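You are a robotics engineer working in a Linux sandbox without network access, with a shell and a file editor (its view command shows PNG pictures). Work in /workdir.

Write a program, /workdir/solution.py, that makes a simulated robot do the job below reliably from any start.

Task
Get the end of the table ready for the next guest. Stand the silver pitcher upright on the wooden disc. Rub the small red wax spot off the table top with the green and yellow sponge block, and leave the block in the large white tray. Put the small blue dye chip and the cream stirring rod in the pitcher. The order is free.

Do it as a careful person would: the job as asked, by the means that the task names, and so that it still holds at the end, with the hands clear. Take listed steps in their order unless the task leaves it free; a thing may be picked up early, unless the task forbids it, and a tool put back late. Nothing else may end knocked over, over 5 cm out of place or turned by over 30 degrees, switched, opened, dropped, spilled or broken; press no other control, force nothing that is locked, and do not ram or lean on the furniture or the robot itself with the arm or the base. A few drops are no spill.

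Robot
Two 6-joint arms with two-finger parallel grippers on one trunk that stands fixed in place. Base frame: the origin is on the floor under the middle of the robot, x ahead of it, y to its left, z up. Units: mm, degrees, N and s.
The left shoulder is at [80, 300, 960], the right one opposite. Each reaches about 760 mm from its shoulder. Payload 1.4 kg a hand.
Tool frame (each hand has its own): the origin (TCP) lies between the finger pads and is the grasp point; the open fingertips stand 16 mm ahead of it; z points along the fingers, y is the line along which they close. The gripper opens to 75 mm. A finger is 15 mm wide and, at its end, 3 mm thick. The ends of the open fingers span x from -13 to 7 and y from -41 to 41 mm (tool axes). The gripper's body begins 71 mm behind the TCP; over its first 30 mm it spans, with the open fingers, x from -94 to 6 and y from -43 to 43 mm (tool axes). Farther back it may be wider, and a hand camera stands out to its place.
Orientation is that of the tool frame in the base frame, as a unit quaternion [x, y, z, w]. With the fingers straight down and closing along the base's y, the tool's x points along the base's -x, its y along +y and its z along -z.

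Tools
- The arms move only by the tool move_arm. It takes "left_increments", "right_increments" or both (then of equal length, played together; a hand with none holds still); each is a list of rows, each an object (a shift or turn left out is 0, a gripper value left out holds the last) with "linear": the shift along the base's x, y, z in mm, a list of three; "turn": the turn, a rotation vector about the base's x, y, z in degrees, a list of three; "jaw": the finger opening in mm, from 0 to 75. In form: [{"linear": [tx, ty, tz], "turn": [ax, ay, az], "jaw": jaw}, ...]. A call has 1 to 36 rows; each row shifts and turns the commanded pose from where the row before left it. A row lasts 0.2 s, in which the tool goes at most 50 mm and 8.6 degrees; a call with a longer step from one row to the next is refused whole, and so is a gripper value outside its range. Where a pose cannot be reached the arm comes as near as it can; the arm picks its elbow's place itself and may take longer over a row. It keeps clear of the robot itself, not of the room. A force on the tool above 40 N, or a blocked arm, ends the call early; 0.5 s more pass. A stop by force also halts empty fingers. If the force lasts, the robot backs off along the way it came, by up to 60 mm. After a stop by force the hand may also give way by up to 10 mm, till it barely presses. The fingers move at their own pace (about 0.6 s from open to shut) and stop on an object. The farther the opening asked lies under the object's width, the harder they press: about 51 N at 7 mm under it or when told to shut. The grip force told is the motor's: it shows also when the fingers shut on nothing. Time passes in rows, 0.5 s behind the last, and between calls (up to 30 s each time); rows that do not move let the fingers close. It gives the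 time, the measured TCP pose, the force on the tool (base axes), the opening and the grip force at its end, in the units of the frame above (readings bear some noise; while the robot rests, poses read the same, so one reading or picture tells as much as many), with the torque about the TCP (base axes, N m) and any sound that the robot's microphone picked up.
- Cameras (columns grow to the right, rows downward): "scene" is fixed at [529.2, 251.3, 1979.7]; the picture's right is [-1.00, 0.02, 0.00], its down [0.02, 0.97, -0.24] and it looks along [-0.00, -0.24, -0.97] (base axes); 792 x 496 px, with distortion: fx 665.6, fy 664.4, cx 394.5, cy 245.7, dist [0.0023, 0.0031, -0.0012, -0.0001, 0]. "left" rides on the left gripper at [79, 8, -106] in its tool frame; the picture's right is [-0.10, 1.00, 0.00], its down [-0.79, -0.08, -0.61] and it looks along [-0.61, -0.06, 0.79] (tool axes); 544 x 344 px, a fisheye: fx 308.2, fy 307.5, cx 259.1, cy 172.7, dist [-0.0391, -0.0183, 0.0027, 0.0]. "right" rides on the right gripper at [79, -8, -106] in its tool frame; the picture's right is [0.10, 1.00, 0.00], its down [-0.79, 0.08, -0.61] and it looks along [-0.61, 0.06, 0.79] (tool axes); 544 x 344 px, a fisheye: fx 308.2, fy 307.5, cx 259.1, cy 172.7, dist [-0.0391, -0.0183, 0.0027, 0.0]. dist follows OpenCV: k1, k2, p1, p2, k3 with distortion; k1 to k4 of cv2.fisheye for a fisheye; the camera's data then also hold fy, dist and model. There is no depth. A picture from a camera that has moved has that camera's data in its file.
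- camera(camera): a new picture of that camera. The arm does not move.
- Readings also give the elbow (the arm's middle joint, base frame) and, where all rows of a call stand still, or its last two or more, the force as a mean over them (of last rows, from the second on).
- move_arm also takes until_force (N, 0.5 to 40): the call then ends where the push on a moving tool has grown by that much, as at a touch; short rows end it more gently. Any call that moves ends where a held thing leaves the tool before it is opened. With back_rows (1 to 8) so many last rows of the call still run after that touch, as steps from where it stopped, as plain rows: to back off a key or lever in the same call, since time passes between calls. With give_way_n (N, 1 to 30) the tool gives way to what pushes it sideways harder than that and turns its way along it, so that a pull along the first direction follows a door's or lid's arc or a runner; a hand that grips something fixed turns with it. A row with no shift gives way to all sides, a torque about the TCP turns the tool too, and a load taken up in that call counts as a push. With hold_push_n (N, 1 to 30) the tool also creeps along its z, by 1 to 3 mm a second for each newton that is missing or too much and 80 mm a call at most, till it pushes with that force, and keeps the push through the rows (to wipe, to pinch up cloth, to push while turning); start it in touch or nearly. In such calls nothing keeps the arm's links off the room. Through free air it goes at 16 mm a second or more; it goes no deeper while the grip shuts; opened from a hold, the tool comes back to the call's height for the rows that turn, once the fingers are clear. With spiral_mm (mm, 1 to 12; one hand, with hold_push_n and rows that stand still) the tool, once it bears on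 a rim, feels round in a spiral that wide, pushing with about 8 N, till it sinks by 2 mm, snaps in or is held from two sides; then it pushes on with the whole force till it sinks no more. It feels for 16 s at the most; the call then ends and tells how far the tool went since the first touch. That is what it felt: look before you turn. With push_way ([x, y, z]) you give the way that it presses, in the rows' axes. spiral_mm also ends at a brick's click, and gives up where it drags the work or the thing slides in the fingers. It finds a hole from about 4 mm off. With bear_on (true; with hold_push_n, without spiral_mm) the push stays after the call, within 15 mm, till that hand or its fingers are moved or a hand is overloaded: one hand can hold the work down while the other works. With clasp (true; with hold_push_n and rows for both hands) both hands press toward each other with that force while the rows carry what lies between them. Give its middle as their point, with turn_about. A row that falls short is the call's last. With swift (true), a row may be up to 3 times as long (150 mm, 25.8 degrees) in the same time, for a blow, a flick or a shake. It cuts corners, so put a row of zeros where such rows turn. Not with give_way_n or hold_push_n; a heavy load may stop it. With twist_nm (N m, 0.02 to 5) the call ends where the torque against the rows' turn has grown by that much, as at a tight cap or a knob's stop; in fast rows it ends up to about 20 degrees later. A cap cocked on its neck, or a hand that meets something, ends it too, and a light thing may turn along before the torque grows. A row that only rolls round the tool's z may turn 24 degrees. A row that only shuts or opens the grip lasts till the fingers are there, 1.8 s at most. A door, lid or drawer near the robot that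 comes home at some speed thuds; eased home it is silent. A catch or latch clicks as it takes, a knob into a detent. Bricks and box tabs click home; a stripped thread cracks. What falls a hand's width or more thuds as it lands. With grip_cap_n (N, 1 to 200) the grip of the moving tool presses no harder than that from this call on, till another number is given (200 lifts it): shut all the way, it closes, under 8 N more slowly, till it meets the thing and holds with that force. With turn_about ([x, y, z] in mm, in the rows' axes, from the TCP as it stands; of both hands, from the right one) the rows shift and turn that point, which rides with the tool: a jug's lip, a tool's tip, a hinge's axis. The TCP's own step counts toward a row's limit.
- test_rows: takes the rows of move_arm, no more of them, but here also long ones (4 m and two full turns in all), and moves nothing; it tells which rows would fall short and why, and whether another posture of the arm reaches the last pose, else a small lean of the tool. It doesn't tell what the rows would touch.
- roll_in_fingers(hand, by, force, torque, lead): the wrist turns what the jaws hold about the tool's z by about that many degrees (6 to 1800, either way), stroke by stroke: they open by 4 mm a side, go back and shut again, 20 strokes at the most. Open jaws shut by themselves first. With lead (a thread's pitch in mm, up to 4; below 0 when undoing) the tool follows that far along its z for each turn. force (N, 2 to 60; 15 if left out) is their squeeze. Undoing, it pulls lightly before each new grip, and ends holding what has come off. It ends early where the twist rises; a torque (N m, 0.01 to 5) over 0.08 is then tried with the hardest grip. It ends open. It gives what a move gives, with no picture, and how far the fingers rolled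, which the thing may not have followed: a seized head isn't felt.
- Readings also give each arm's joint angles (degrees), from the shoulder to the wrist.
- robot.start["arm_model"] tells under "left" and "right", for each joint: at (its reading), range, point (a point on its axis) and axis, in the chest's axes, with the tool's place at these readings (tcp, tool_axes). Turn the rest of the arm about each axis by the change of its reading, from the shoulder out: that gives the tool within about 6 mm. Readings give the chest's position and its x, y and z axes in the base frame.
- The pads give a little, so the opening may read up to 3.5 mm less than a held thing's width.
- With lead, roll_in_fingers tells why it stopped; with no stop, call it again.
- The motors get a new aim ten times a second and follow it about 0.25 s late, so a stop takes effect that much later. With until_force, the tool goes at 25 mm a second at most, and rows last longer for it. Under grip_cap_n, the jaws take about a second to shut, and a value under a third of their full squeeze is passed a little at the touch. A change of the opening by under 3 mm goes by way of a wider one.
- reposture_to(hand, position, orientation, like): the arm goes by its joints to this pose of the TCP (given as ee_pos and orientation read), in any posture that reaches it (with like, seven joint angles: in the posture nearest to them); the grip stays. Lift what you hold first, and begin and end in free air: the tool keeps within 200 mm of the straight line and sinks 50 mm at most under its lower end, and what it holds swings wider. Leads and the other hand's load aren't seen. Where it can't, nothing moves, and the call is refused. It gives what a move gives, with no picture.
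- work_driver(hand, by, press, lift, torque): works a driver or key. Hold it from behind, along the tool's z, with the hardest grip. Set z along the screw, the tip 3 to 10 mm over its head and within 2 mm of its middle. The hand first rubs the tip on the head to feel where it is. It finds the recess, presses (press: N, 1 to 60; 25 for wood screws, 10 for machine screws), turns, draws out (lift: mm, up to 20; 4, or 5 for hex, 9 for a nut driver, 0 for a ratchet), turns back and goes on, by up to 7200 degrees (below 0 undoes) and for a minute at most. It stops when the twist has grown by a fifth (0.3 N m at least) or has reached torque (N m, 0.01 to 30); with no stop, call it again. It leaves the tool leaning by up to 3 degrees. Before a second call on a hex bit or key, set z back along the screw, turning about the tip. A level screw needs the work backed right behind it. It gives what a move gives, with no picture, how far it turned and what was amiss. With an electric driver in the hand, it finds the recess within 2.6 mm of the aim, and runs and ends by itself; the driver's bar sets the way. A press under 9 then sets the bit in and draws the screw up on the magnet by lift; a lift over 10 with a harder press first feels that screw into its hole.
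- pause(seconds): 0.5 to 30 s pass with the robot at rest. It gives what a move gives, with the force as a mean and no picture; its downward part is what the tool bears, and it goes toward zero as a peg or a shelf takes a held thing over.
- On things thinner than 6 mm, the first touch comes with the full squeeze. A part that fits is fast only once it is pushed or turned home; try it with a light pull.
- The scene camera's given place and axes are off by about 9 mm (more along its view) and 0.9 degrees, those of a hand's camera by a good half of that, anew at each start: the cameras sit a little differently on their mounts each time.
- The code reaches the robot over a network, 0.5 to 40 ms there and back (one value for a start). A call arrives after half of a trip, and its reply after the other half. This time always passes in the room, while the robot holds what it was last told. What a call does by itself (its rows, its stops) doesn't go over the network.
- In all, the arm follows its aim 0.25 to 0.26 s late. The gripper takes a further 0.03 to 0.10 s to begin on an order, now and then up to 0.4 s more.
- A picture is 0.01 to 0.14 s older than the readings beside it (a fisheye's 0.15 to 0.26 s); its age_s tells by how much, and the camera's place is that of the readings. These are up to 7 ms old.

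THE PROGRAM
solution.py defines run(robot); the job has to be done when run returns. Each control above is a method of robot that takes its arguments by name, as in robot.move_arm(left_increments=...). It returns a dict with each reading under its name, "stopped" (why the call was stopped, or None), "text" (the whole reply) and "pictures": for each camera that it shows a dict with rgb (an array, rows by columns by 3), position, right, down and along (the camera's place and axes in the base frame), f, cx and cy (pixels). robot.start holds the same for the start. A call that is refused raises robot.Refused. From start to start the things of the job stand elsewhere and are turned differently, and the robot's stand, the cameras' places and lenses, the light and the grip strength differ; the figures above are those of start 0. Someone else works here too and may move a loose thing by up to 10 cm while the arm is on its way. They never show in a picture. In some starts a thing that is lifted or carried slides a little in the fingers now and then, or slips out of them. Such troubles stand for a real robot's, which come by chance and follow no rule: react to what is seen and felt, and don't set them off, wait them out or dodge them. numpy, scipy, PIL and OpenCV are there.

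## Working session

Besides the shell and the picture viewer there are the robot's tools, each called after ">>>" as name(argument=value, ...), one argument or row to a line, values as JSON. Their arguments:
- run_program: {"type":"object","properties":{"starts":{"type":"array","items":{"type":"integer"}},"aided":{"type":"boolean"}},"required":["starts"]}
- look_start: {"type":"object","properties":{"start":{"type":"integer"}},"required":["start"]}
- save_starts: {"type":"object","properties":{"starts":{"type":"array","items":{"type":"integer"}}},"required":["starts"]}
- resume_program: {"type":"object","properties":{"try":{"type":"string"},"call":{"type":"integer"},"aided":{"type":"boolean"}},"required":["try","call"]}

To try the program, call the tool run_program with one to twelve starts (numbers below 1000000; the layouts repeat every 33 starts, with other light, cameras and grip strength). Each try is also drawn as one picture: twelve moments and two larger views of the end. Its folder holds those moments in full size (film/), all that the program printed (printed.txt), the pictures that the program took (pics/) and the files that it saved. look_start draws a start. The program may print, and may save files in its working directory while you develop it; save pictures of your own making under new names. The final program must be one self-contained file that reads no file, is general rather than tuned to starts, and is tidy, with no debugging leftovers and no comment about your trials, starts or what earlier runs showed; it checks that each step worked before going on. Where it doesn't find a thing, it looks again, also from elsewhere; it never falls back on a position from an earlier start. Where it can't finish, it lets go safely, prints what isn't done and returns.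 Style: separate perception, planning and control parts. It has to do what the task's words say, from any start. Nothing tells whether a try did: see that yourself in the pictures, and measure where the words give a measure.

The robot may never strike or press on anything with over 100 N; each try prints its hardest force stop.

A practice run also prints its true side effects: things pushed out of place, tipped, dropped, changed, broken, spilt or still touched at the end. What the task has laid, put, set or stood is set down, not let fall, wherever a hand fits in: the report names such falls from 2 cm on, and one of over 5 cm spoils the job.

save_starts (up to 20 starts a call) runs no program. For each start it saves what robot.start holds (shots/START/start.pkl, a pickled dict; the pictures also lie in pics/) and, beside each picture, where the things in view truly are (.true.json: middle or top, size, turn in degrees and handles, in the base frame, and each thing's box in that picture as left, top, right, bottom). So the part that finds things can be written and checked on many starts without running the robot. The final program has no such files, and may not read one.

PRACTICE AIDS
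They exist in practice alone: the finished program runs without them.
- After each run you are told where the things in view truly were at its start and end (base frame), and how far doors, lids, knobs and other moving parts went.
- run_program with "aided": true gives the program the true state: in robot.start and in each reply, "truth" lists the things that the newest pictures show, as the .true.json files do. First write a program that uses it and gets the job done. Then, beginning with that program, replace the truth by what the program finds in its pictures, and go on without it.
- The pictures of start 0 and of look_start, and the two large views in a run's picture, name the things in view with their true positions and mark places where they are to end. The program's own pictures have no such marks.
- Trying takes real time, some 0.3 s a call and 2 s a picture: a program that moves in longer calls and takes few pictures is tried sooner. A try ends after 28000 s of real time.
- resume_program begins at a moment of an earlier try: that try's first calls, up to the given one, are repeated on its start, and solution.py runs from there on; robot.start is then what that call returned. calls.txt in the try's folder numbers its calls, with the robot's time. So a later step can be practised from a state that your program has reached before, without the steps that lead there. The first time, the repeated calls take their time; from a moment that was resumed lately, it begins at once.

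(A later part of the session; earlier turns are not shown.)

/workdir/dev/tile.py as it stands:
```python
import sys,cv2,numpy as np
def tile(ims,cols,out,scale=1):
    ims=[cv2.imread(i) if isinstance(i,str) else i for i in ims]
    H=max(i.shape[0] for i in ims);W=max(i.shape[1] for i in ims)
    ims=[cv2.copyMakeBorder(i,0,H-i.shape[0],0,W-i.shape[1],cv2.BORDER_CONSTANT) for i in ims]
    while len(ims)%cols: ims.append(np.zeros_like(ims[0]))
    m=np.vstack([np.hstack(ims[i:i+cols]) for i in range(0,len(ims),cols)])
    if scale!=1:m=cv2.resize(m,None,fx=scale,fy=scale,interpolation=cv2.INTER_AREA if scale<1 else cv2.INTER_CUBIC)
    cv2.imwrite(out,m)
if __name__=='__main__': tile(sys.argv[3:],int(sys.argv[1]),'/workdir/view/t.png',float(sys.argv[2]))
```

```bash
cd /workdir; cat parts/p0_base.py parts/p1_see.py
```

```text
"""Gets the end of the table ready for the next guest.

The wax spot is rubbed off with the sponge, the sponge is left in the tray, the dye chip and the
stirring rod go into the pitcher, and the pitcher is stood on the wooden disc.

Parts: geometry, perception, planning, control, and the job itself.  Units are mm, degrees and N.
"""
import copy
import itertools
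from collections import namedtuple

import cv2
import numpy as np
from scipy.spatial import ConvexHull
from scipy.spatial.transform import Rotation

# ======================================================================================
# Geometry: frames, the arms and the shapes of the things
# ======================================================================================

UP = np.array([0.0, 0.0, 1.0])
SIDE = {"left": 1, "right": -1}


def turn(axis, degrees):
    """Rotation matrices about the x, y or z axis (0, 1, 2); degrees may be an array."""
    angle = np.radians(np.asarray(degrees, float))
    i, j = (axis + 1) % 3, (axis + 2) % 3
    matrix = np.zeros(angle.shape + (3, 3))
    matrix[..., axis, axis] = 1
    matrix[..., i, i] = matrix[..., j, j] = np.cos(angle)
    matrix[..., j, i] = np.sin(angle)
    matrix[..., i, j] = -np.sin(angle)
    return matrix


def frame(position=(0, 0, 0), axes=None):
    """Homogeneous frames from positions and rotation matrices."""
    position = np.asarray(position, float)
    axes = np.eye(3) if axes is None else np.asarray(axes, float)
    result = np.zeros(np.broadcast_shapes(position.shape[:-1], axes.shape[:-2]) + (4, 4))
    result[..., :3, :3], result[..., :3, 3], result[..., 3, 3] = axes, position, 1
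    return result


def inverse(pose):
    axes = np.swapaxes(pose[..., :3, :3], -1, -2)
    return frame(-(axes @ pose[..., :3, 3:])[..., 0], axes)


def place(pose, points):
    """Points given in a frame, expressed in its parent."""
    return points @ np.swapaxes(pose[..., :3, :3], -1, -2) + pose[..., None, :3, 3]


def shifted(pose, shift):
    result = np.array(pose, float)
    result[..., :3, 3] += shift
    return result


def standing(x, y, z, yaw=0.0):
    """The frame of an upright thing."""
    return frame(np.stack(np.broadcast_arrays(x, y, z), -1), turn(2, yaw))


def heading(vector):
    return np.degrees(np.arctan2(vector[..., 1], vector[..., 0]))


def yaw_of(pose):
    return heading(pose[..., :3, 0])


def wrap(degrees):
    return (degrees + 180) % 360 - 180


def unit(vector):
    return vector / (np.linalg.norm(vector, axis=-1, keepdims=True) + 1e-12)


def from_rotvec(degrees):
    return Rotation.from_rotvec(degrees, degrees=True).as_matrix()


def to_rotvec(axes):
    return Rotation.from_matrix(axes).as_rotvec(degrees=True)


def gap_between(a, b):
    """How far apart two frames are: (mm, degrees)."""
    trace = np.einsum("...ij,...ij", a[..., :3, :3], b[..., :3, :3])
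    return (np.linalg.norm(a[..., :3, 3] - b[..., :3, 3], axis=-1),
            np.degrees(np.arccos(np.clip((trace - 1) / 2, -1, 1))))


def between(a, b, shares):
    """Frames on the straight way from one frame to another."""
    shares = np.asarray(shares, float)[:, None]
    return frame(a[:3, 3] + shares * (b - a)[:3, 3],
                 from_rotvec(shares * to_rotvec(b[:3, :3] @ a[:3, :3].T)) @ a[:3, :3])


def tilt_of(pose):
    return np.degrees(np.arccos(np.clip(pose[..., 2, 2], -1, 1)))


def flat_distance(a, b):
    return np.linalg.norm(a[..., :2, 3] - b[..., :2, 3], axis=-1)


UPPER_ARM = np.array([0.0, 0.0, 264.0])
FOREARM = np.array([245.0, 0.0, 60.0])
WRIST_DROP = 74.0
WRIST_TO_TCP = np.array([44.0, 0.0, 166.3])
FINGERS_DOWN = np.diag([-1.0, 1.0, -1.0])
JOINT_LOW = np.array([-148.0, -88.0, 2.0, -88.0, 2.0, -118.0])
JOINT_HIGH = np.array([173.0, 118.0, 175.0, 88.0, 178.0, 118.0])
STRAIGHT_ELBOW = np.degrees(np.arctan2(FOREARM[2], FOREARM[0]))
FULL_OPENING = 75.0
FINGERTIP = 16.0


def arm_base(hand):
    return np.array([60.0, 300.0 * SIDE[hand], 960.0])


def arm_chain(hand, joints):
    """The tool's frame, and a point on each joint's axis with the axis itself."""
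    q, s = np.asarray(joints, float), SIDE[hand]
    axes = turn(2, -s * q[..., 0])
    pitch_axis = axes[..., 1]
    shoulder = arm_base(hand) + 20.0 * axes[..., 0]
    axes = axes @ turn(1, q[..., 1])
    elbow = shoulder + axes @ UPPER_ARM
    axes = axes @ turn(1, q[..., 2] - 90)
    knuckle = elbow + axes @ FOREARM
    axes = axes @ turn(1, q[..., 3] - 90)
    wrist = knuckle - WRIST_DROP * axes[..., 2]
    swing_axis = s * axes[..., 0]
    axes = axes @ turn(0, s * (q[..., 4] - 90)) @ turn(2, s * q[..., 5]) @ FINGERS_DOWN
    points = np.stack([arm_base(hand) + 0 * wrist, shoulder, elbow, knuckle, wrist, wrist], -2)
    spin = np.stack([-s * UP + 0 * wrist, pitch_axis, pitch_axis, pitch_axis, swing_axis, -s * axes[..., 2]], -2)
    return frame(wrist + axes @ WRIST_TO_TCP, axes), points, spin


def tool_pose(hand, joints):
    return arm_chain(hand, joints)[0]


def joints_for(hand, pose):
    """The elbow-up joint angles that put the tool at a pose; NaN where it is too far away."""
    s, axes = SIDE[hand], pose[..., :3, :3]
    wrist = pose[..., :3, 3] - axes @ WRIST_TO_TCP - arm_base(hand)
    yaw = heading(wrist)
    m = turn(2, -yaw) @ axes @ FINGERS_DOWN
    pitch = np.arctan2(m[..., 0, 2], m[..., 2, 2])
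    swing = np.degrees(np.arcsin(np.clip(-m[..., 1, 2], -1, 1)))
    roll = np.degrees(np.arctan2(m[..., 1, 0], m[..., 1, 1]))
    out = np.hypot(wrist[..., 0], wrist[..., 1]) - 20.0 + WRIST_DROP * np.sin(pitch)
    up = wrist[..., 2] + WRIST_DROP * np.cos(pitch)
    a, b = np.linalg.norm(UPPER_ARM), np.linalg.norm(FOREARM)
    cosine = (out ** 2 + up ** 2 - a * a - b * b) / (2 * a * b)
    bend = np.arccos(np.where(np.abs(cosine) <= 1, cosine, np.nan))
    shoulder = np.degrees(np.arctan2(out, up) - np.arctan2(b * np.sin(bend), a + b * np.cos(bend)))
    elbow = np.degrees(bend) + STRAIGHT_ELBOW
    return np.stack([-s * yaw, shoulder, elbow, np.degrees(pitch) - shoulder - elbow + 180,
                     90 + s * swing, s * roll], -1)


def aimed_tool(hand, position, pitch, roll=0.0, swing=0.0):
    """A tool pose whose fingers lean outward, away from the arm's base, by pitch."""
    position = np.asarray(position, float)
    axes = turn(2, heading(position - arm_base(hand))) @ turn(1, -np.asarray(pitch)) @ turn(0, swing)
    return frame(position, axes @ turn(2, roll) @ FINGERS_DOWN)


def ring(length, width, corner, z, count=4):
    """The outline of a rounded rectangle at a height, anticlockwise."""
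    points = []
    for quarter, (sx, sy) in enumerate([(1, 1), (-1, 1), (-1, -1), (1, -1)]):
        for angle in (quarter + np.linspace(0, 1, count)) * np.pi / 2:
            points.append([sx * (length / 2 - corner) + corner * np.cos(angle),
                           sy * (width / 2 - corner) + corner * np.sin(angle), z])
    return np.array(points)


def circle(radius, z, count=48):
    angle = np.arange(count) * 2 * np.pi / count
    return np.stack([radius * np.cos(angle), radius * np.sin(angle), np.full(count, float(z))], 1)


def box(xs, ys, zs):
    return np.array(list(itertools.product(xs, ys, zs)), float)


def rod_axis(xs):
    return np.array([[x, 0, ROD_AXIS_Z + ROD_SLOPE * x] for x in xs])


def leaning_rod(tip_x, gap):
    """The rod in the pitcher's frame, with its thin end on the floor and its knob a gap above the rim at +x."""
    tip = np.stack(np.broadcast_arrays(tip_x, 0, 3 + ROD_THIN + gap / 2), -1)
    to_rim = np.array([PITCHER_RADIUS, 0, PITCHER_HEIGHT]) - tip
    rise = np.arctan2(to_rim[..., 2], to_rim[..., 0]) + np.arcsin((ROD_THICK + gap) / np.linalg.norm(to_rim, axis=-1))
    return frame(tip, turn(1, -np.degrees(rise - ROD_SLOPE))) @ frame(-rod_axis([-ROD_HALF + ROD_THIN])[0])


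def rod_piece(radius, start, end):
    return np.vstack([circle(radius, x, 12)[:, [2, 0, 1]] + [0, 0, ROD_AXIS_Z + ROD_SLOPE * x] for x in (start, end)])


# Each thing's frame lies under its middle, on what it stands on.  The table's is the middle of its near
# edge with x along its length; x points to the pitcher's handle and to the rod's thick end.
TABLE_Z, TABLE_WIDTH, TABLE_LENGTH, TABLE_THICKNESS = 900.0, 576.0, 1600.0, 30.0
TRAY_LENGTH, TRAY_WIDTH, TRAY_HEIGHT, TRAY_FLOOR, TRAY_SLOPE = 422.0, 236.0, 40.0, 4.0, 17.0
PITCHER_RADIUS, PITCHER_LIP, PITCHER_HEIGHT = 59.5, 62.0, 112.0
HANDLE_X, HANDLE_Z, HANDLE_HALF_WIDTH = (106.5, 117.5), (23.0, 100.5), 11.0
DISC_RADIUS, DISC_HEIGHT = 60.0, 14.0
SPONGE_LENGTH, SPONGE_WIDTH, SPONGE_HEIGHT = 90.0, 60.0, 32.0
CHIP_LENGTH, CHIP_WIDTH, CHIP_HEIGHT = 30.0, 20.5, 11.5
ROD_HALF, ROD_NECK, ROD_THIN, ROD_THICK, ROD_AXIS_Z, ROD_SLOPE = 90.0, 33.0, 4.0, 8.0, 7.0, 0.033
JAR_RADIUS, JAR_HEIGHT, WICK_RADIUS, WICK_HEIGHT = 26.0, 50.0, 20.0, 122.0

CHIP_FACE = np.array([[1, 0, 0], [0, 1, 0], [-1, 0, 0], [0, -1, 0]]) * [CHIP_LENGTH / 2, CHIP_WIDTH / 2, 0]

# The convex pieces of each thing, as their corner points.
PIECES = {
    "table": {"table": box((0, TABLE_LENGTH), (-TABLE_WIDTH / 2, TABLE_WIDTH / 2), (0,))},
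    "tray": {"tray": np.vstack([ring(TRAY_LENGTH, TRAY_WIDTH, 30, TRAY_HEIGHT),
                                ring(TRAY_LENGTH, TRAY_WIDTH, 30, TRAY_HEIGHT - 4),
                                ring(TRAY_LENGTH - 2 * TRAY_SLOPE, TRAY_WIDTH - 2 * TRAY_SLOPE, 15, 1)])},
    "pitcher": {"body": np.vstack([circle(PITCHER_RADIUS, 3), circle(PITCHER_LIP, PITCHER_HEIGHT)]),
                "grip": box(HANDLE_X, (-HANDLE_HALF_WIDTH, HANDLE_HALF_WIDTH), HANDLE_Z),
                "bar": box((PITCHER_RADIUS, HANDLE_X[1]), (-HANDLE_HALF_WIDTH, HANDLE_HALF_WIDTH),
                           (HANDLE_Z[1] - 12, HANDLE_Z[1]))},
    "disc": {"disc": np.vstack([circle(DISC_RADIUS, 3), circle(DISC_RADIUS, DISC_HEIGHT)])},
    "sponge": {"scourer": np.vstack([ring(SPONGE_LENGTH + 1, SPONGE_WIDTH + 1, 7, z) for z in (25, SPONGE_HEIGHT)]),
               "foam": np.vstack([ring(SPONGE_LENGTH, SPONGE_WIDTH, 8, z) for z in (0, 25)])},
    "chip": {"chip": np.vstack([CHIP_FACE, CHIP_FACE + [0, 0, CHIP_HEIGHT]])},
    "rod": {"shaft": rod_piece(ROD_THIN, -ROD_HALF, ROD_NECK), "knob": rod_piece(ROD_THICK, ROD_NECK, ROD_HALF)},
    "jar": {"jar": np.vstack([circle(JAR_RADIUS, 0, 16), circle(JAR_RADIUS, JAR_HEIGHT, 16)])},
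}

# A finger's sections along the tool's z: how far it reaches toward -x, and how thick it is.
FINGER_Z = np.array([16.0, 8.0, 0.0, -10.0, -20.0, -30.0, -40.0, -50.0, -65.0])
FINGER_BACK = np.array([-9.0, -15.0, -22.0, -31.0, -40.0, -51.0, -67.0, -96.0, -97.0])
FINGER_THICKNESS = np.array([3.0, 4.5, 6.0, 8.0, 12.0, 16.0, 20.0, 25.0, 26.0])
FINGER_FRONT = 6.0


def finger_points(opening, side):
    """Points on one finger's surface, in the tool's frame."""
    return (FINGER + [0, opening / 2, 0]) * [1, side, 1]


def finger_section(z):
    back, thickness = (np.interp(-z, -FINGER_Z, values) for values in (FINGER_BACK, FINGER_THICKNESS))
    return box(np.linspace(back, FINGER_FRONT, int((FINGER_FRONT - back) / (6 if z > -25 else 11)) + 2),
               (0, thickness), (z,))


FINGER = np.vstack([finger_section(z) for z in (16, 11, 6, 0, -6, -12, -19, -26, -34, -42, -50, -60)])
PALM = np.vstack([box(np.linspace(-94, 6, 9), np.linspace(-43, 43, 8), (-71,)),
                  box(np.linspace(-94, 6, 7), (-43, 43), (-86, -100)), box((-94, 6), (-22, 0, 22), (-86, -100))])
MOTORS = np.vstack([circle(radius, z, 10) + [-44, 0, 0] for radius, z in ((30, -115), (34, -140), (38, -180))])
CAMERA_ARM = np.vstack([box((10, 25, 40, 55), (-8, 8), (-106,)), box((70, 102), (-20, 0, 20), (-114,)),
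                        box((86,), (-20, 0, 20), (-98, -130))])


# ======================================================================================
# Perception: pictures, and searching them for things
# ======================================================================================

def colour_cues(rgb):
    """Per-pixel measures, each of which is higher on some thing than around it."""
    r, g, b = (rgb[..., i].astype(np.float32) for i in range(3))
    total = r + g + b + 60
    warm, red, light = (r - b) / total, (r - g) / total, np.log(r + g + 80)
    return {"wood": warm, "red": red, "light": light, "dark": -0.3 * light,
            "pale": 0.15 * np.log(b + 40) - 0.7 * warm,
            "green": (g - np.maximum(r, b)) / total,
            "blue": (b - np.maximum(r, g)) / total,
            "cream": 0.06 * light - red}


class View:
    """A picture with its lens and the best estimate of where it was taken from."""

    def __init__(self, picture):
        self.rgb = np.ascontiguousarray(picture["rgb"])
        self.cues = colour_cues(cv2.GaussianBlur(self.rgb.astype(np.float32), (0, 0), 0.6))
        self.focal = np.array([picture["f"], picture.get("fy", picture["f"])], float)
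        self.centre = np.array([picture["cx"], picture["cy"]], float)
        self.fisheye = picture.get("model") == "fisheye"
        self.dist = np.append(picture.get("dist", []), np.zeros(5))
        u, _, vt = np.linalg.svd(np.stack([picture["right"], picture["down"], picture["along"]], 1))
        self.given = frame(picture["position"], u @ vt)
        self.pose = self.given
        self.hidden = np.zeros(self.rgb.shape[:2], np.uint8)

    @property
    def position(self):
        return self.pose[:3, 3]

    def pixels(self, points):
        """Where points of the base frame show in the picture."""
        return self.lens((points - self.position) @ self.pose[:3, :3])

    def lens(self, local):
        x, y, z, k = local[..., 0], local[..., 1], local[..., 2], self.dist
        if self.fisheye:
            radius = np.hypot(x, y) + 1e-9
            t = np.minimum(np.arctan2(radius, z), 1.5)
            scale = t * (1 + k[0] * t ** 2 + k[1] * t ** 4 + k[2] * t ** 6 + k[3] * t ** 8) / radius
            a, b = x * scale, y * scale
        else:
            a, b = x / np.maximum(z, 1), y / np.maximum(z, 1)
            r2 = a * a + b * b
            scale = 1 + k[0] * r2 + k[1] * r2 ** 2 + k[4] * r2 ** 3
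            a, b = (a * scale + 2 * k[2] * a * b + k[3] * (r2 + 2 * a * a),
                    b * scale + k[2] * (r2 + 2 * b * b) + 2 * k[3] * a * b)
        return np.stack([a, b], -1) * self.focal + self.centre

    @staticmethod
    def sample(image, pixels, outside=None):
        """An image's values at pixel positions."""
        pixels = np.asarray(pixels, np.float32)
        grid = pixels.reshape(-1, pixels.shape[-2], 2)
        border = cv2.BORDER_REPLICATE if outside is None else cv2.BORDER_CONSTANT
        values = cv2.remap(image, grid, None, cv2.INTER_LINEAR, borderMode=border, borderValue=outside or 0)
        return values.reshape(pixels.shape[:-1] + image.shape[2:])

    def shows(self, points):
        """Which points lie in the picture and not behind the robot."""
        return self.sample(self.hidden, self.pixels(points), outside=1) == 0

    def hide(self, points, margin=0):
        """Marks what lies behind the convex hull of some points as hidden."""
        hull = cv2.convexHull(np.clip(self.pixels(points), -4000, 4000).astype(np.int32))
        cv2.fillConvexPoly(self.hidden, hull, 1)
        if margin:
            cv2.polylines(self.hidden, [hull], True, 1, 2 * margin)


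class TopView:
    """A picture redrawn on a level plane: rows run along x, columns along y."""

    DIRECTIONS = 24

    def __init__(self, view, z, step, xs=(150, 1150), ys=(-800, 500)):
        self.view, self.step = view, step
        x, y = np.meshgrid(np.arange(*xs, step), np.arange(*ys, step), indexing="ij")
        self.points = np.stack([x, y, np.full(x.shape, z)], -1).astype(float)
        self.pixels = view.pixels(self.points).astype(np.float32)
        self.seen = view.sample(view.hidden, self.pixels, outside=1) == 0

    def cue(self, name):
        return self.view.sample(self.view.cues[name], self.pixels)

    def edges(self, name, contrast, either_way=False):
        """For each outward direction, how surely a cue falls off that way (0 to 1)."""
        image = cv2.GaussianBlur(self.cue(name), (0, 0), max(0.6, 2.0 / self.step))
        gx, gy = np.gradient(image * (8.0 / self.step))
        size = np.hypot(gx, gy) + 1e-9
        strength = np.minimum(size / contrast, 1) * self.seen
        maps = []
        for angle in np.arange(self.DIRECTIONS) * 2 * np.pi / self.DIRECTIONS:
            cosine = -(gx * np.float32(np.cos(angle)) + gy * np.float32(np.sin(angle))) / size
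            cosine = np.square(np.square(cosine if either_way else np.maximum(cosine, 0)))
            maps.append(cv2.dilate(strength * np.square(cosine), np.ones((2, 2), np.uint8)))
        return maps

    def outline_score(self, edges, outline, normals, yaw):
        """For each position, the mean edge response along an outline laid there."""
        axes = turn(2, yaw)[:2, :2]
        offsets = np.rint(outline @ axes.T / self.step).astype(int)
        bins = np.rint(heading(normals @ axes.T) * self.DIRECTIONS / 360).astype(int) % self.DIRECTIONS
        rows, columns = self.seen.shape
        total = np.zeros((rows, columns), np.float32)
        for (i, j), k in zip(offsets, bins):
            if abs(i) < rows and abs(j) < columns:
                total[max(0, -i):rows - max(0, i), max(0, -j):columns - max(0, j)] += \
                    edges[k][max(0, i):rows + min(0, i), max(0, j):columns + min(0, j)]
        return total / len(outline)

    def best(self, score_at, yaws):
        """The highest of the score maps for some yaws: (score, x, y, yaw)."""
        found = []
        for yaw in yaws:
            score = score_at(yaw)
            index = np.unravel_index(np.argmax(score), score.shape)
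            found.append((float(score[index]), *self.points[index][:2], yaw))
        return max(found)

    def blobs(self, mask):
        """The points of each connected patch of a mask."""
        count, labels = cv2.connectedComponents((mask & self.seen).astype(np.uint8))
        return [self.points[labels == i] for i in range(1, count)]


def along_polygon(corners, spacing, closed=True):
    """Evenly spaced points on an anticlockwise polygon, with their outward normals."""
    corners = np.asarray(corners, float)[:, :2]
    corners = np.vstack([corners, corners[:1]]) if closed else corners
    sides = np.diff(corners, axis=0)
    ends = np.cumsum(np.linalg.norm(sides, axis=1))
    distance = np.arange(spacing / 2, ends[-1], spacing)
    index = np.searchsorted(ends, distance)
    tangent = unit(sides[index])
    return corners[index + 1] - tangent * (ends[index] - distance)[:, None], tangent[:, ::-1] * [1, -1]


def over_table(table, points, margin=0.0):
    local = (points - table[:3, 3]) @ table[:3, :3]
    return (local[..., 0] > margin) & (np.abs(local[..., 1]) < TABLE_WIDTH / 2 - margin)


def in_tray(tray, points, margin=0.0):
    local = np.abs((points - tray[:3, 3]) @ tray[:3, :3])
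    return (local[..., 0] < TRAY_LENGTH / 2 - margin) & (local[..., 1] < TRAY_WIDTH / 2 - margin)


def window(table):
    """The x and y ranges that cover the robot's end of the table."""
    corners = place(table, box((-60, 850), (-TABLE_WIDTH / 2 - 100, TABLE_WIDTH / 2 + 100), (0,)))
    low, high = corners.min(0), corners.max(0)
    return (low[0], min(high[0], 1100)), (max(low[1], -850), min(high[1], 850))


def find_table(view):
    top = TopView(view, TABLE_Z, 6, (100, 1250), (-900, 700))
    edges, half = top.edges("wood", 0.06), TABLE_WIDTH / 2
    outline = along_polygon([[600, half], [0, half], [0, -half], [600, -half]], 25, closed=False)
    score, x, y, yaw = top.best(lambda yaw: top.outline_score(edges, *outline, yaw), np.arange(-75, 75, 1.5))
    return standing(x, y, TABLE_Z, yaw) if score > 0.3 else None


def find_tray(view, table):
    top = TopView(view, TABLE_Z + TRAY_HEIGHT, 5, *window(table))
    edges = top.edges("pale", 0.05)
    outline = along_polygon(ring(TRAY_LENGTH, TRAY_WIDTH, 30, 0), 20)
    score, x, y, yaw = top.best(lambda yaw: top.outline_score(edges, *outline, yaw), np.arange(0, 180, 2))
    return standing(x, y, TABLE_Z, yaw) if score > 0.4 else None


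def find_disc(view, table):
    top = TopView(view, TABLE_Z + DISC_HEIGHT, 3, *window(table))
    outline = along_polygon(circle(DISC_RADIUS, 0), 8)
    wooden = cv2.blur((top.cue("wood") > 0.05).astype(np.float32), (27, 27)) > 0.9
    edges = top.edges("light", 0.06)
    allowed = wooden & over_table(table, top.points)
    score, x, y, _ = top.best(lambda yaw: top.outline_score(edges, *outline, yaw) * allowed, [0])
    return standing(x, y, TABLE_Z) if score > 0.45 else None


def handle_yaw(view, x, y, z):
    """Which way the dark handle points from a pitcher's axis: (contrast, yaw)."""
    yaws = np.arange(0, 360, 2.0)
    line = [[r, 0, HANDLE_Z[1] - 2] for r in np.linspace(PITCHER_LIP + 8, HANDLE_X[1] - 5, 8)]
    poses = standing(x, y, z, yaws)
    middle, left, right = (view.sample(view.cues["light"], view.pixels(place(poses, np.add(line, [0, dy, 0]))))
                           for dy in (0, 22, -22))
    score = (np.maximum(left, right) * 0.3 + np.minimum(left, right) * 0.7 - middle).mean(1)
    score = np.convolve(np.tile(score, 3), np.ones(3) / 3, "same")[len(yaws):2 * len(yaws)]
    return score.max(), yaws[np.argmax(score)]


def find_pitcher(view, table, support_z):
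    top = TopView(view, TABLE_Z + TRAY_FLOOR + PITCHER_HEIGHT, 3, *window(table))
    edges = top.edges("light", 0.25, either_way=True)
    score = top.outline_score(edges, *along_polygon(circle(PITCHER_LIP - 2, 0), 7), 0)
    grey = (np.abs(top.cue("wood")) < 0.07) & top.seen
    score *= (cv2.blur(grey.astype(np.float32), (27, 27)) > 0.6) & over_table(table, top.points, -40)
    found = []
    for _ in range(4):
        index = np.unravel_index(np.argmax(score), score.shape)
        point = top.points[index]
        z = support_z(point)
        point = point + (point - view.position) * (z + PITCHER_HEIGHT - point[2]) / (point[2] - view.position[2])
        contrast, yaw = handle_yaw(view, point[0], point[1], z)
        found.append((score[index] + 0.5 * min(contrast, 0.6), score[index], contrast, point[0], point[1], z, yaw))
        cv2.circle(score, (int(index[1]), int(index[0])), 5, 0, -1)
    _, rim, contrast, x, y, z, yaw = max(found)
    return standing(x, y, z, yaw) if rim > 0.4 and contrast > 0.12 else None


def find_jar(view, tray):
    x, y = tray[:2, 3]
    top = TopView(view, TABLE_Z + TRAY_FLOOR + JAR_HEIGHT, 2, (x - 260, x + 260), (y - 260, y + 260))
    edges = top.edges("light", 0.12)
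    outer, normals = along_polygon(circle(JAR_RADIUS + 2.5, 0), 5)
    score = np.minimum(top.outline_score(edges, outer, -normals, 0),
                       top.outline_score(edges, outer - 6.5 * normals, normals, 0))
    score, x, y, _ = top.best(lambda yaw: score * in_tray(tray, top.points, 35), [0])
    return standing(x, y, TABLE_Z + TRAY_FLOOR) if score > 0.4 else None


def long_axis(points):
    offsets = points[:, :2] - points[:, :2].mean(0)
    return heading(np.linalg.eigh(offsets.T @ offsets)[1][:, 1])


def coloured_patch(view, table, z, cue, level, areas, step=2.0):
    """The patch over the table that best shows a colour and has a fitting area."""
    top = TopView(view, z, step, *window(table))
    patches = [p for p in top.blobs((top.cue(cue) > level) & over_table(table, top.points, -35))
               if areas[0] < len(p) * step ** 2 < areas[1]]
    return max(patches, key=lambda p: view.sample(view.cues[cue], view.pixels(p)).mean() * len(p) ** 0.25,
               default=None)


def find_sponge(view, table, support_z):
    patch = coloured_patch(view, table, TABLE_Z + SPONGE_HEIGHT - 2, "green", 0.07, (3500, 8000))
    if patch is None:
        return None
    (x, y), (a, b), yaw = cv2.minAreaRect(patch[:, :2].astype(np.float32))
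    return standing(x, y, support_z(patch.mean(0)), yaw if a > b else yaw + 90)


def find_chip(view, table, support_z):
    patch = coloured_patch(view, table, TABLE_Z + CHIP_HEIGHT - 4, "blue", 0.1, (120, 900), 1.5)
    if patch is None:
        return None
    middle = patch.mean(0)
    return standing(middle[0], middle[1], support_z(middle), long_axis(patch))


def find_rod(view, table):
    top = TopView(view, TABLE_Z + ROD_AXIS_Z, 2.5, *window(table))
    edges = top.edges("cream", 0.03)
    x = np.linspace(-ROD_HALF + 5, ROD_HALF - 5, 16)
    radius = np.where(x > ROD_NECK, ROD_THICK, ROD_THIN)
    light = top.cue("light")
    allowed = (light > np.median(light) - 0.15) & (top.cue("wood") > 0.03) & over_table(table, top.points, -10)

    def sides(yaw):
        return allowed * np.minimum(*(top.outline_score(edges, np.stack([x, s * radius], 1),
                                                        np.tile([0.0, s], (len(x), 1)), yaw) for s in (1, -1)))

    score, x0, y0, yaw = top.best(sides, np.arange(0, 360, 4))
    return slide_rod(view, standing(x0, y0, TABLE_Z, yaw)) if score > 0.4 else None


def slide_rod(view, pose):
    """Settles where along its line the rod lies, and which end is the thick one."""
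    slides = np.arange(-70, 71, 2.0)
    x, y = np.meshgrid(np.arange(-110, 111, 2.0), np.arange(-14, 14.1, 1.0), indexing="ij")
    inside = (np.abs(x) < ROD_HALF) & (np.abs(y) < np.where(x > ROD_NECK, ROD_THICK, ROD_THIN))
    shaft = place(pose, np.array([[v, 0, ROD_AXIS_Z] for v in range(-40, 41, 5)], float))
    colour = np.median(view.sample(view.rgb, view.pixels(shaft)), 0).astype(np.float32)
    tint = colour_cues(colour)
    candidates = [pose @ standing(s, 0, 0, flip) for flip in (0, 180) for s in slides]
    points = np.stack([x.ravel(), y.ravel(), np.full(x.size, ROD_AXIS_Z)], 1)
    pixels = view.pixels(place(np.array(candidates), points))
    unlike = sum(((view.sample(view.cues[name], pixels) - tint[name]) / spread) ** 2
                 for name, spread in (("red", 0.02), ("wood", 0.05), ("light", 0.25)))
    score = np.exp(-unlike / 2) @ (inside.ravel() - 0.35)
    return candidates[int(np.argmax(score))]


def find_leaning_rod(view, pitcher):
    """The rod in the pitcher, where it shows as a warm stripe against the grey inside."""
    yaw, tip_x, askew = box(np.arange(0, 360, 5), (-48, -36, -24), (-16, -8, 0, 8, 16)).T
    at_rim = frame((PITCHER_RADIUS, 0, 0))
    poses = pitcher @ standing(0, 0, 0, yaw) @ at_rim @ standing(0, 0, 0, askew) @ inverse(at_rim) @ leaning_rod(tip_x, 0)
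    xs = np.arange(-70, ROD_HALF, 5.0)
    axis = place(poses, rod_axis(xs))
    across = unit(np.cross(poses[:, None, :3, 0], axis - view.position)) * np.where(xs > ROD_NECK, 13, 9)[:, None]
    middle, left, right = (view.sample(view.cues["wood"], view.pixels(axis + side * across)) for side in (0, 1, -1))
    seen = (np.clip((middle - np.maximum(left, right) - 0.02) / 0.06, 0, 1) * view.shows(axis)
            * through_mouth(view, pitcher, axis)).sum(1) * 5
    return poses[np.argmax(seen)] if seen.max() > 25 else None


def through_mouth(view, pitcher, points):
    """Which points are in line with the pitcher's mouth."""
    rays = points - view.position
    at_rim = points + rays * (pitcher[2, 3] + PITCHER_HEIGHT - points[..., 2:]) / rays[..., 2:]
    return np.linalg.norm(at_rim[..., :2] - pitcher[:2, 3], axis=-1) < PITCHER_RADIUS


def shows_chip_inside(view, pitcher):
    x, y, z = pitcher[:3, 3]
    top = TopView(view, z + CHIP_HEIGHT, 1.5, (x - 70, x + 70), (y - 70, y + 70))
    patches = top.blobs((top.cue("blue") > 0.1) & through_mouth(view, pitcher, top.points))
    return any(len(patch) * top.step ** 2 > 40 for patch in patches)


def redness(view, table):
    """A view of the table top, and how much redder each of its points is than the wood."""
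    top = TopView(view, TABLE_Z, 1.5, *window(table))
    red, wood = top.cue("red"), top.cue("wood")
    on_table = over_table(table, top.points, 4) & top.seen
    excess = red - 0.4 * wood
    return top, (excess - np.median(excess[on_table & (wood > 0.1)])) * on_table


def find_wax(view, table):
    """The points of the largest red spot on the table top."""
    top, excess = redness(view, table)
    return max((p for p in top.blobs(excess > 0.05) if 60 < len(p) * top.step ** 2 < 5000), key=len, default=None)


def wax_left(view, table, spot):
    """The points on and close around a spot that still show red."""
    top, excess = redness(view, table)
    middle = spot.mean(0)
    near = np.linalg.norm(top.points - middle, axis=-1) < np.linalg.norm(spot - middle, axis=1).max() + 10
    return np.vstack([np.zeros((0, 3))] + [p for p in top.blobs((excess > 0.03) & near) if len(p) * top.step ** 2 > 8])
```

```bash
cd /workdir; cat parts/p2_fit.py; cat dev/dbg.py
```

```text
# ======================================================================================
# Perception: outlines, and the joint estimate of cameras, arms and things
# ======================================================================================

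# The cue that is higher on each piece than beside it, and the least step that counts as its edge.
EDGE_CUES = {"table": ("wood", 0.035), "tray": ("pale", 0.035), "body": (None, 0.12), "grip": ("dark", 0.06),
             "bar": ("dark", 0.06), "disc": ("light", 0.04), "scourer": ("green", 0.05), "chip": ("blue", 0.08),
             "shaft": ("cream", 0.02), "knob": ("cream", 0.02), "fingers": ("dark", 0.08)}
SHAPE_DOUBT = {"table": 2.5, "tray": 1.5, "pitcher": 1.0, "sponge": 1.2}

# The open right gripper's outline as its own camera sees it, in the tool's frame; the left is its mirror.
FINGER_OUTLINE = [
    [[6, -61.7, -66.5], [6, -61.9, -53.8], [6, -53.3, -30.5], [6, -45.3, -10.6], [6, -41.8, 9.6]],
    [[-8.1, -37.8, 13.2], [-17.3, -38.3, 6.3], [-45.8, -40.5, -22.0]],
    [[4.7, -23.9, -62.0], [3.6, -6.0, -62.0]],
    [[-16.7, 4.0, -62.0], [-16.4, 22.0, -62.0]],
    [[-56.7, 42.0, -35.6], [-34.8, 40.0, -10.7], [-7.2, 37.8, 13.6]],
    [[6, 40.5, 12.1], [6, 45.0, -9.3], [6, 53.6, -29.9], [6, 62.9, -53.0]],
    [[6, 62.0, -59.8], [6, 40.0, -74.6]],
]


def subdivide(view, pose, chain, spacing=7.0):
    """Points along a chain of corners, some pixels apart in the picture, and the chain's direction there."""
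    chain = np.asarray(chain, float)
    chain = chain[np.append(True, np.abs(np.diff(chain, axis=0)).sum(1) > 0)]
    share = np.linspace(0, 1, 200 if len(chain) < 8 else 24, endpoint=False)[None, :, None]
    sides = np.diff(chain, axis=0)[:, None]
    dense = (chain[:-1, None] + share * sides).reshape(-1, 3)
    direction = unit(sides + 0 * share).reshape(-1, 3)
    steps = np.linalg.norm(np.diff(view.pixels(place(pose, dense)), axis=0), axis=1)
    run = np.cumsum(np.minimum(steps, 3 * spacing))
    index = np.searchsorted(run, np.arange(spacing / 2, run[-1], spacing))
    return dense[index], direction[index]


def silhouette(view, pose, corners):
    """The corners of a convex piece that form its outline in a picture, in order and closed."""
    rays = place(pose, corners) - view.position
    ahead = unit(unit(rays).mean(0))
    depth = rays @ ahead
    if depth.min() < 10 or ahead @ view.pose[:3, 2] < 0.2:
        return None
    right = unit(np.cross(ahead, [0.1, 0.9, 0.3]))
    flat = np.stack([rays @ right, rays @ np.cross(ahead, right)], 1) / depth[:, None]
    order = cv2.convexHull((flat * 1000).astype(np.float32), clockwise=False, returnPoints=False)[:, 0]
    return corners[np.append(order, order[0])]


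def outline_points(view, pose, thing, piece):
    """Points on a piece's outline, in the thing's frame, with their outward normals in the picture."""
    if piece == "table":
        half, (x, y, _) = TABLE_WIDTH / 2, place(inverse(pose), view.position[None])[0]
        right, near, left = -TABLE_THICKNESS * np.array([y < -half, x < 0, y > half])
        chain = [[800, -half, right], [0, -half, right], [0, -half, near], [0, half, near], [0, half, left],
                 [800, half, left]]
    elif piece == "disc":
        chain = circle(DISC_RADIUS, DISC_HEIGHT)[-np.arange(49) % 48]
    else:
        chain = silhouette(view, pose, PIECES[thing][piece])
        if chain is None:
            return np.zeros((0, 3)), np.zeros((0, 2))
    size = np.ptp(view.pixels(place(pose, np.array(chain, float))), axis=0).max()
    points, direction = subdivide(view, pose, chain, np.clip(size / 12, 2.0, 8.0))
    return points, picture_normals(view, pose, points, direction)


def picture_normals(view, pose, points, direction):
    tangent = unit(view.pixels(place(pose, points + 0.1 * direction)) - view.pixels(place(pose, points)))
    return tangent[:, ::-1] * [1, -1]


FACES = {(thing, piece): np.unique(ConvexHull(corners, qhull_options="QJ").equations.round(2), axis=0)
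         for thing, pieces in PIECES.items() if thing != "table" for piece, corners in pieces.items()}


def behind(view, points, pose, faces, margin=3.0):
    """Which points a convex piece hides from the camera, or nearly so."""
    start = place(inverse(pose), points) @ faces[:, :3].T + faces[:, 3] - margin
    end = place(inverse(pose), view.position[None]) @ faces[:, :3].T + faces[:, 3] - margin
    crossing = start / (start - end + 1e-9)
    enter = np.where(start > 0, np.where(end > 0, np.inf, crossing), 0).max(1)
    leave = np.where((start <= 0) & (end > 0), crossing, 1).min(1)
    return enter < leave


def unobstructed(view, points, owner, poses):
    """Which points of a piece are in the picture, and hidden neither by the robot nor by other pieces."""
    clear = view.shows(points) & (unit(points - view.position) @ view.pose[:3, 2] > 0.5)
    for (thing, piece), faces in FACES.items():
        if thing not in poses or (thing, piece) == owner or (piece, owner[1]) == ("foam", "scourer"):
            continue
        hidden = behind(view, points, poses[thing], faces)
        if thing == "tray" and owner[0] != "table":
            rays = view.position - points
            at_rim = points + rays * np.maximum((TABLE_Z + TRAY_HEIGHT + 3 - points[:, 2:]) / rays[:, 2:], 0)
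            hidden &= ~(in_tray(poses[thing], points, 5) & in_tray(poses[thing], at_rim, 8))
        clear &= ~hidden
    return clear


def find_edges(view, pixels, normals, piece, reach):
    """How far along each normal the piece's edge lies, in pixels; NaN where none shows."""
    cue, least = EDGE_CUES[piece]
    steps = np.arange(-reach - 2, reach + 2.1, 0.5)
    line = pixels[:, None] + steps[:, None] * normals[:, None]
    along = normals[:, None, ::-1] * [1.5, -1.5]

    def drop(name):
        profile = sum(view.sample(view.cues[name], line + k * along) for k in (-1, 0, 1)) / 3
        return (profile[:, :-8] + 2 * profile[:, 2:-6] - 2 * profile[:, 6:-2] - profile[:, 8:]) / 3

    response = drop(cue) if cue else np.hypot(drop("light"), 4 * drop("wood"))
    if piece != "fingers":
        covered = view.sample(view.hidden, line, outside=1)
        response *= cv2.dilate(covered, np.ones((1, 9), np.uint8))[:, 4:-4] == 0
    steps = steps[4:-4]
    best = np.argmax(response * np.exp(-0.5 * (steps / (0.8 * reach)) ** 2), axis=1).clip(2, len(steps) - 3)
    rows = np.arange(len(best))
    best = (best - 1 + np.argmax([response[rows, best + k] for k in (-1, 0, 1)], axis=0))
    before, peak, after = (response[rows, best + k] for k in (-1, 0, 1))
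    fine = np.clip(0.25 * (before - after) / np.minimum(before - 2 * peak + after, -1e-9), -0.5, 0.5)
    return np.where((peak > least) & (peak >= before) & (peak >= after), steps[best] + fine, np.nan)


class Outline:
    """Points on the part of a piece's outline that should show in a picture, and the edges found near them."""

    def __init__(self, view, pose, thing, piece, points, normals):
        self.view, self.thing, self.piece, self.points, self.normals = view, thing, piece, points, normals
        self.expected = len(points)
        self.pixels = view.pixels(place(pose, points))
        pixels_per_mm = view.focal[0] / np.linalg.norm(place(pose, points) - view.position, axis=1)
        self.noise = np.hypot(0.6, SHAPE_DOUBT.get(thing, 0.8) * pixels_per_mm)

    def likeness(self, relative):
        """How well the outline lies on edges, for poses of the thing in the camera's frame."""
        pixels = self.view.lens(place(relative, self.points))
        cue, least = EDGE_CUES[self.piece]
        image = cv2.GaussianBlur(self.view.cues[cue or "light"], (0, 0), 2.0)
        drop = self.view.sample(image, pixels - 4 * self.normals) - self.view.sample(image, pixels + 4 * self.normals)
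        return np.clip((drop if cue else np.abs(drop)) / (2 * least), 0, 1).mean(-1) * np.sqrt(self.expected)

    def seek(self, reach):
        """Keeps the points that have an edge within reach, in pixels."""
        offsets = find_edges(self.view, self.pixels, self.normals, self.piece, reach)
        found = np.isfinite(offsets)
        self.points, self.normals, self.noise = self.points[found], self.normals[found], self.noise[found]
        self.targets = self.pixels[found] + offsets[found, None] * self.normals
        self.width = np.hypot(self.noise, (reach - 3) / 3)
        self.weight = np.full(found.sum(), min(0.5, 8 / max(1, found.sum())))
        return self

    def misfit(self, relative):
        """Distances from the edges in pixels, for poses of the thing in the camera's frame."""
        return ((self.view.lens(place(relative, self.points)) - self.targets) * self.normals).sum(-1)


def outlines(view, poses, things):
    """The outlines that the pieces of some things should have in a picture."""
    found = []
    for thing, piece in ((thing, piece) for thing in things for piece in PIECES[thing] if piece in EDGE_CUES):
        points, normals = outline_points(view, poses[thing], thing, piece)
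        clear = unobstructed(view, place(poses[thing], points), (thing, piece), poses) if len(points) else []
        if np.sum(clear) >= 3:
            found.append(Outline(view, poses[thing], thing, piece, points[clear], normals[clear]))
    return found


def finger_outline(view, hand, tool):
    """The outline of a hand's open fingers in the picture of its own camera."""
    chains = [np.array(c, float) if hand == "right" else np.multiply(c, [1, -1, 1])[::-1] for c in FINGER_OUTLINE]
    points, direction = (np.vstack(part) for part in zip(*(subdivide(view, tool, chain, 8) for chain in chains)))
    return Outline(view, tool, hand, "fingers", points, picture_normals(view, tool, points, direction))


class Belief:
    """A Gaussian estimate of named groups of numbers."""

    def __init__(self):
        self.slots, self.mean, self.covariance = {}, np.zeros(0), np.zeros((0, 0))

    def reset(self, name, sigma):
        """Starts a group anew at zero, unrelated to the others."""
        if name not in self.slots:
            self.slots[name] = slice(len(self.mean), len(self.mean) + len(sigma))
            self.mean = np.pad(self.mean, (0, len(sigma)))
            self.covariance = np.pad(self.covariance, (0, len(sigma)))
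        slot = self.slots[name]
        self.mean[slot] = self.covariance[slot] = self.covariance[:, slot] = 0
        self.covariance[slot, slot] = np.diag(np.square(sigma))

    def loosen(self, name, sigma):
        self.covariance[self.slots[name], self.slots[name]] += np.diag(np.square(sigma))

    def fade(self, name, kept, sigma):
        """Lets a group drift toward zero with the given spread, keeping a share of what was known."""
        slot = self.slots[name]
        self.mean[slot] *= kept
        self.covariance[slot] *= kept
        self.covariance[:, slot] *= kept
        self.loosen(name, np.multiply(sigma, np.sqrt(1 - kept ** 2)))

    def get(self, name, state=None):
        return (self.mean if state is None else state)[..., self.slots[name]]

    @staticmethod
    def linearise(function, state):
        """A function's values at a state, and their slopes along each of the state's numbers."""
        values = function(state + 1e-3 * np.vstack([np.zeros(len(state)), np.eye(len(state))]))
        return values[0], (values[1:] - values[0]) / 1e-3

    def spread(self, function):
        """The standard deviations of a function's values."""
        slopes = self.linearise(function, self.mean)[1]
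        return np.sqrt(np.einsum("i...,ij,j...->...", slopes, self.covariance, slopes, optimize=True))

    def most_likely(self, score, random):
        """A state that scores well, found by drawing from the belief and then ever closer to the best draw."""
        best, root = self.mean, np.linalg.cholesky(self.covariance)
        whitened = np.zeros(len(best))
        for scale, count in ((1.3, 1200), (0.5, 400), (0.25, 300)):
            draws = whitened + scale * random.standard_normal((count, len(best))) * (np.arange(count) > 0)[:, None]
            states = self.mean + draws @ root.T
            index = np.argmax(score(states))
            best, whitened = states[index], draws[index]
        return best

    def solve(self, misfits, start, width, weights):
        """The robust fit of this belief and some measurements: (mean, covariance)."""
        state, prior = start.copy(), np.linalg.inv(self.covariance)
        for _ in range(4):
            error, slopes = self.linearise(misfits, state)
            weight = weights / width ** 2 / (1 + (error / (1.5 * width)) ** 2) ** 2
            information = prior + (slopes * weight) @ slopes.T
            state += np.linalg.solve(information, prior @ (self.mean - state) - slopes @ (weight * error))
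        return state, np.linalg.inv(information)


def nudge(values):
    """The small change of frame that six numbers stand for: a shift and a rotation vector."""
    return frame(values[..., :3], from_rotvec(values[..., 3:]))
import sys,pickle,time;sys.path.insert(0,'/workdir/dev')
from sol import *
from tdet import truth
from tile import tile
np.set_printoptions(precision=1,suppress=True,linewidth=190)
def overlay(W,v,k=1.5):
    im=cv2.resize(v.rgb[:,:,::-1],None,fx=k,fy=k,interpolation=cv2.INTER_CUBIC)
    hid=cv2.resize(v.hidden,im.shape[1::-1]);im[hid>0]=im[hid>0]*.8+[40,0,0]
    poses=W.poses()
    for th,pose in poses.items():
        for pc in PIECES[th]:
            if pc=='foam':continue
            p,n=outline_points(v,pose,th,pc)
            if not len(p):continue
            ok=unobstructed(v,place(pose,p),(th,pc),poses);px=v.pixels(place(pose,p))
            off=find_edges(v,px,n,pc,4) if pc in EDGE_CUES else np.full(len(p),np.nan)
            for u,o,f in zip(px,ok,off):
                if o: cv2.circle(im,tuple(((u+.5)*k).astype(int)),1,(0,255,0) if abs(f)<2 else (0,0,255),-1)
    return im
def sup(v): return ' '.join(f'{k[:4]} {a}/{b}' for k,(a,b) in v.support.items())
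```

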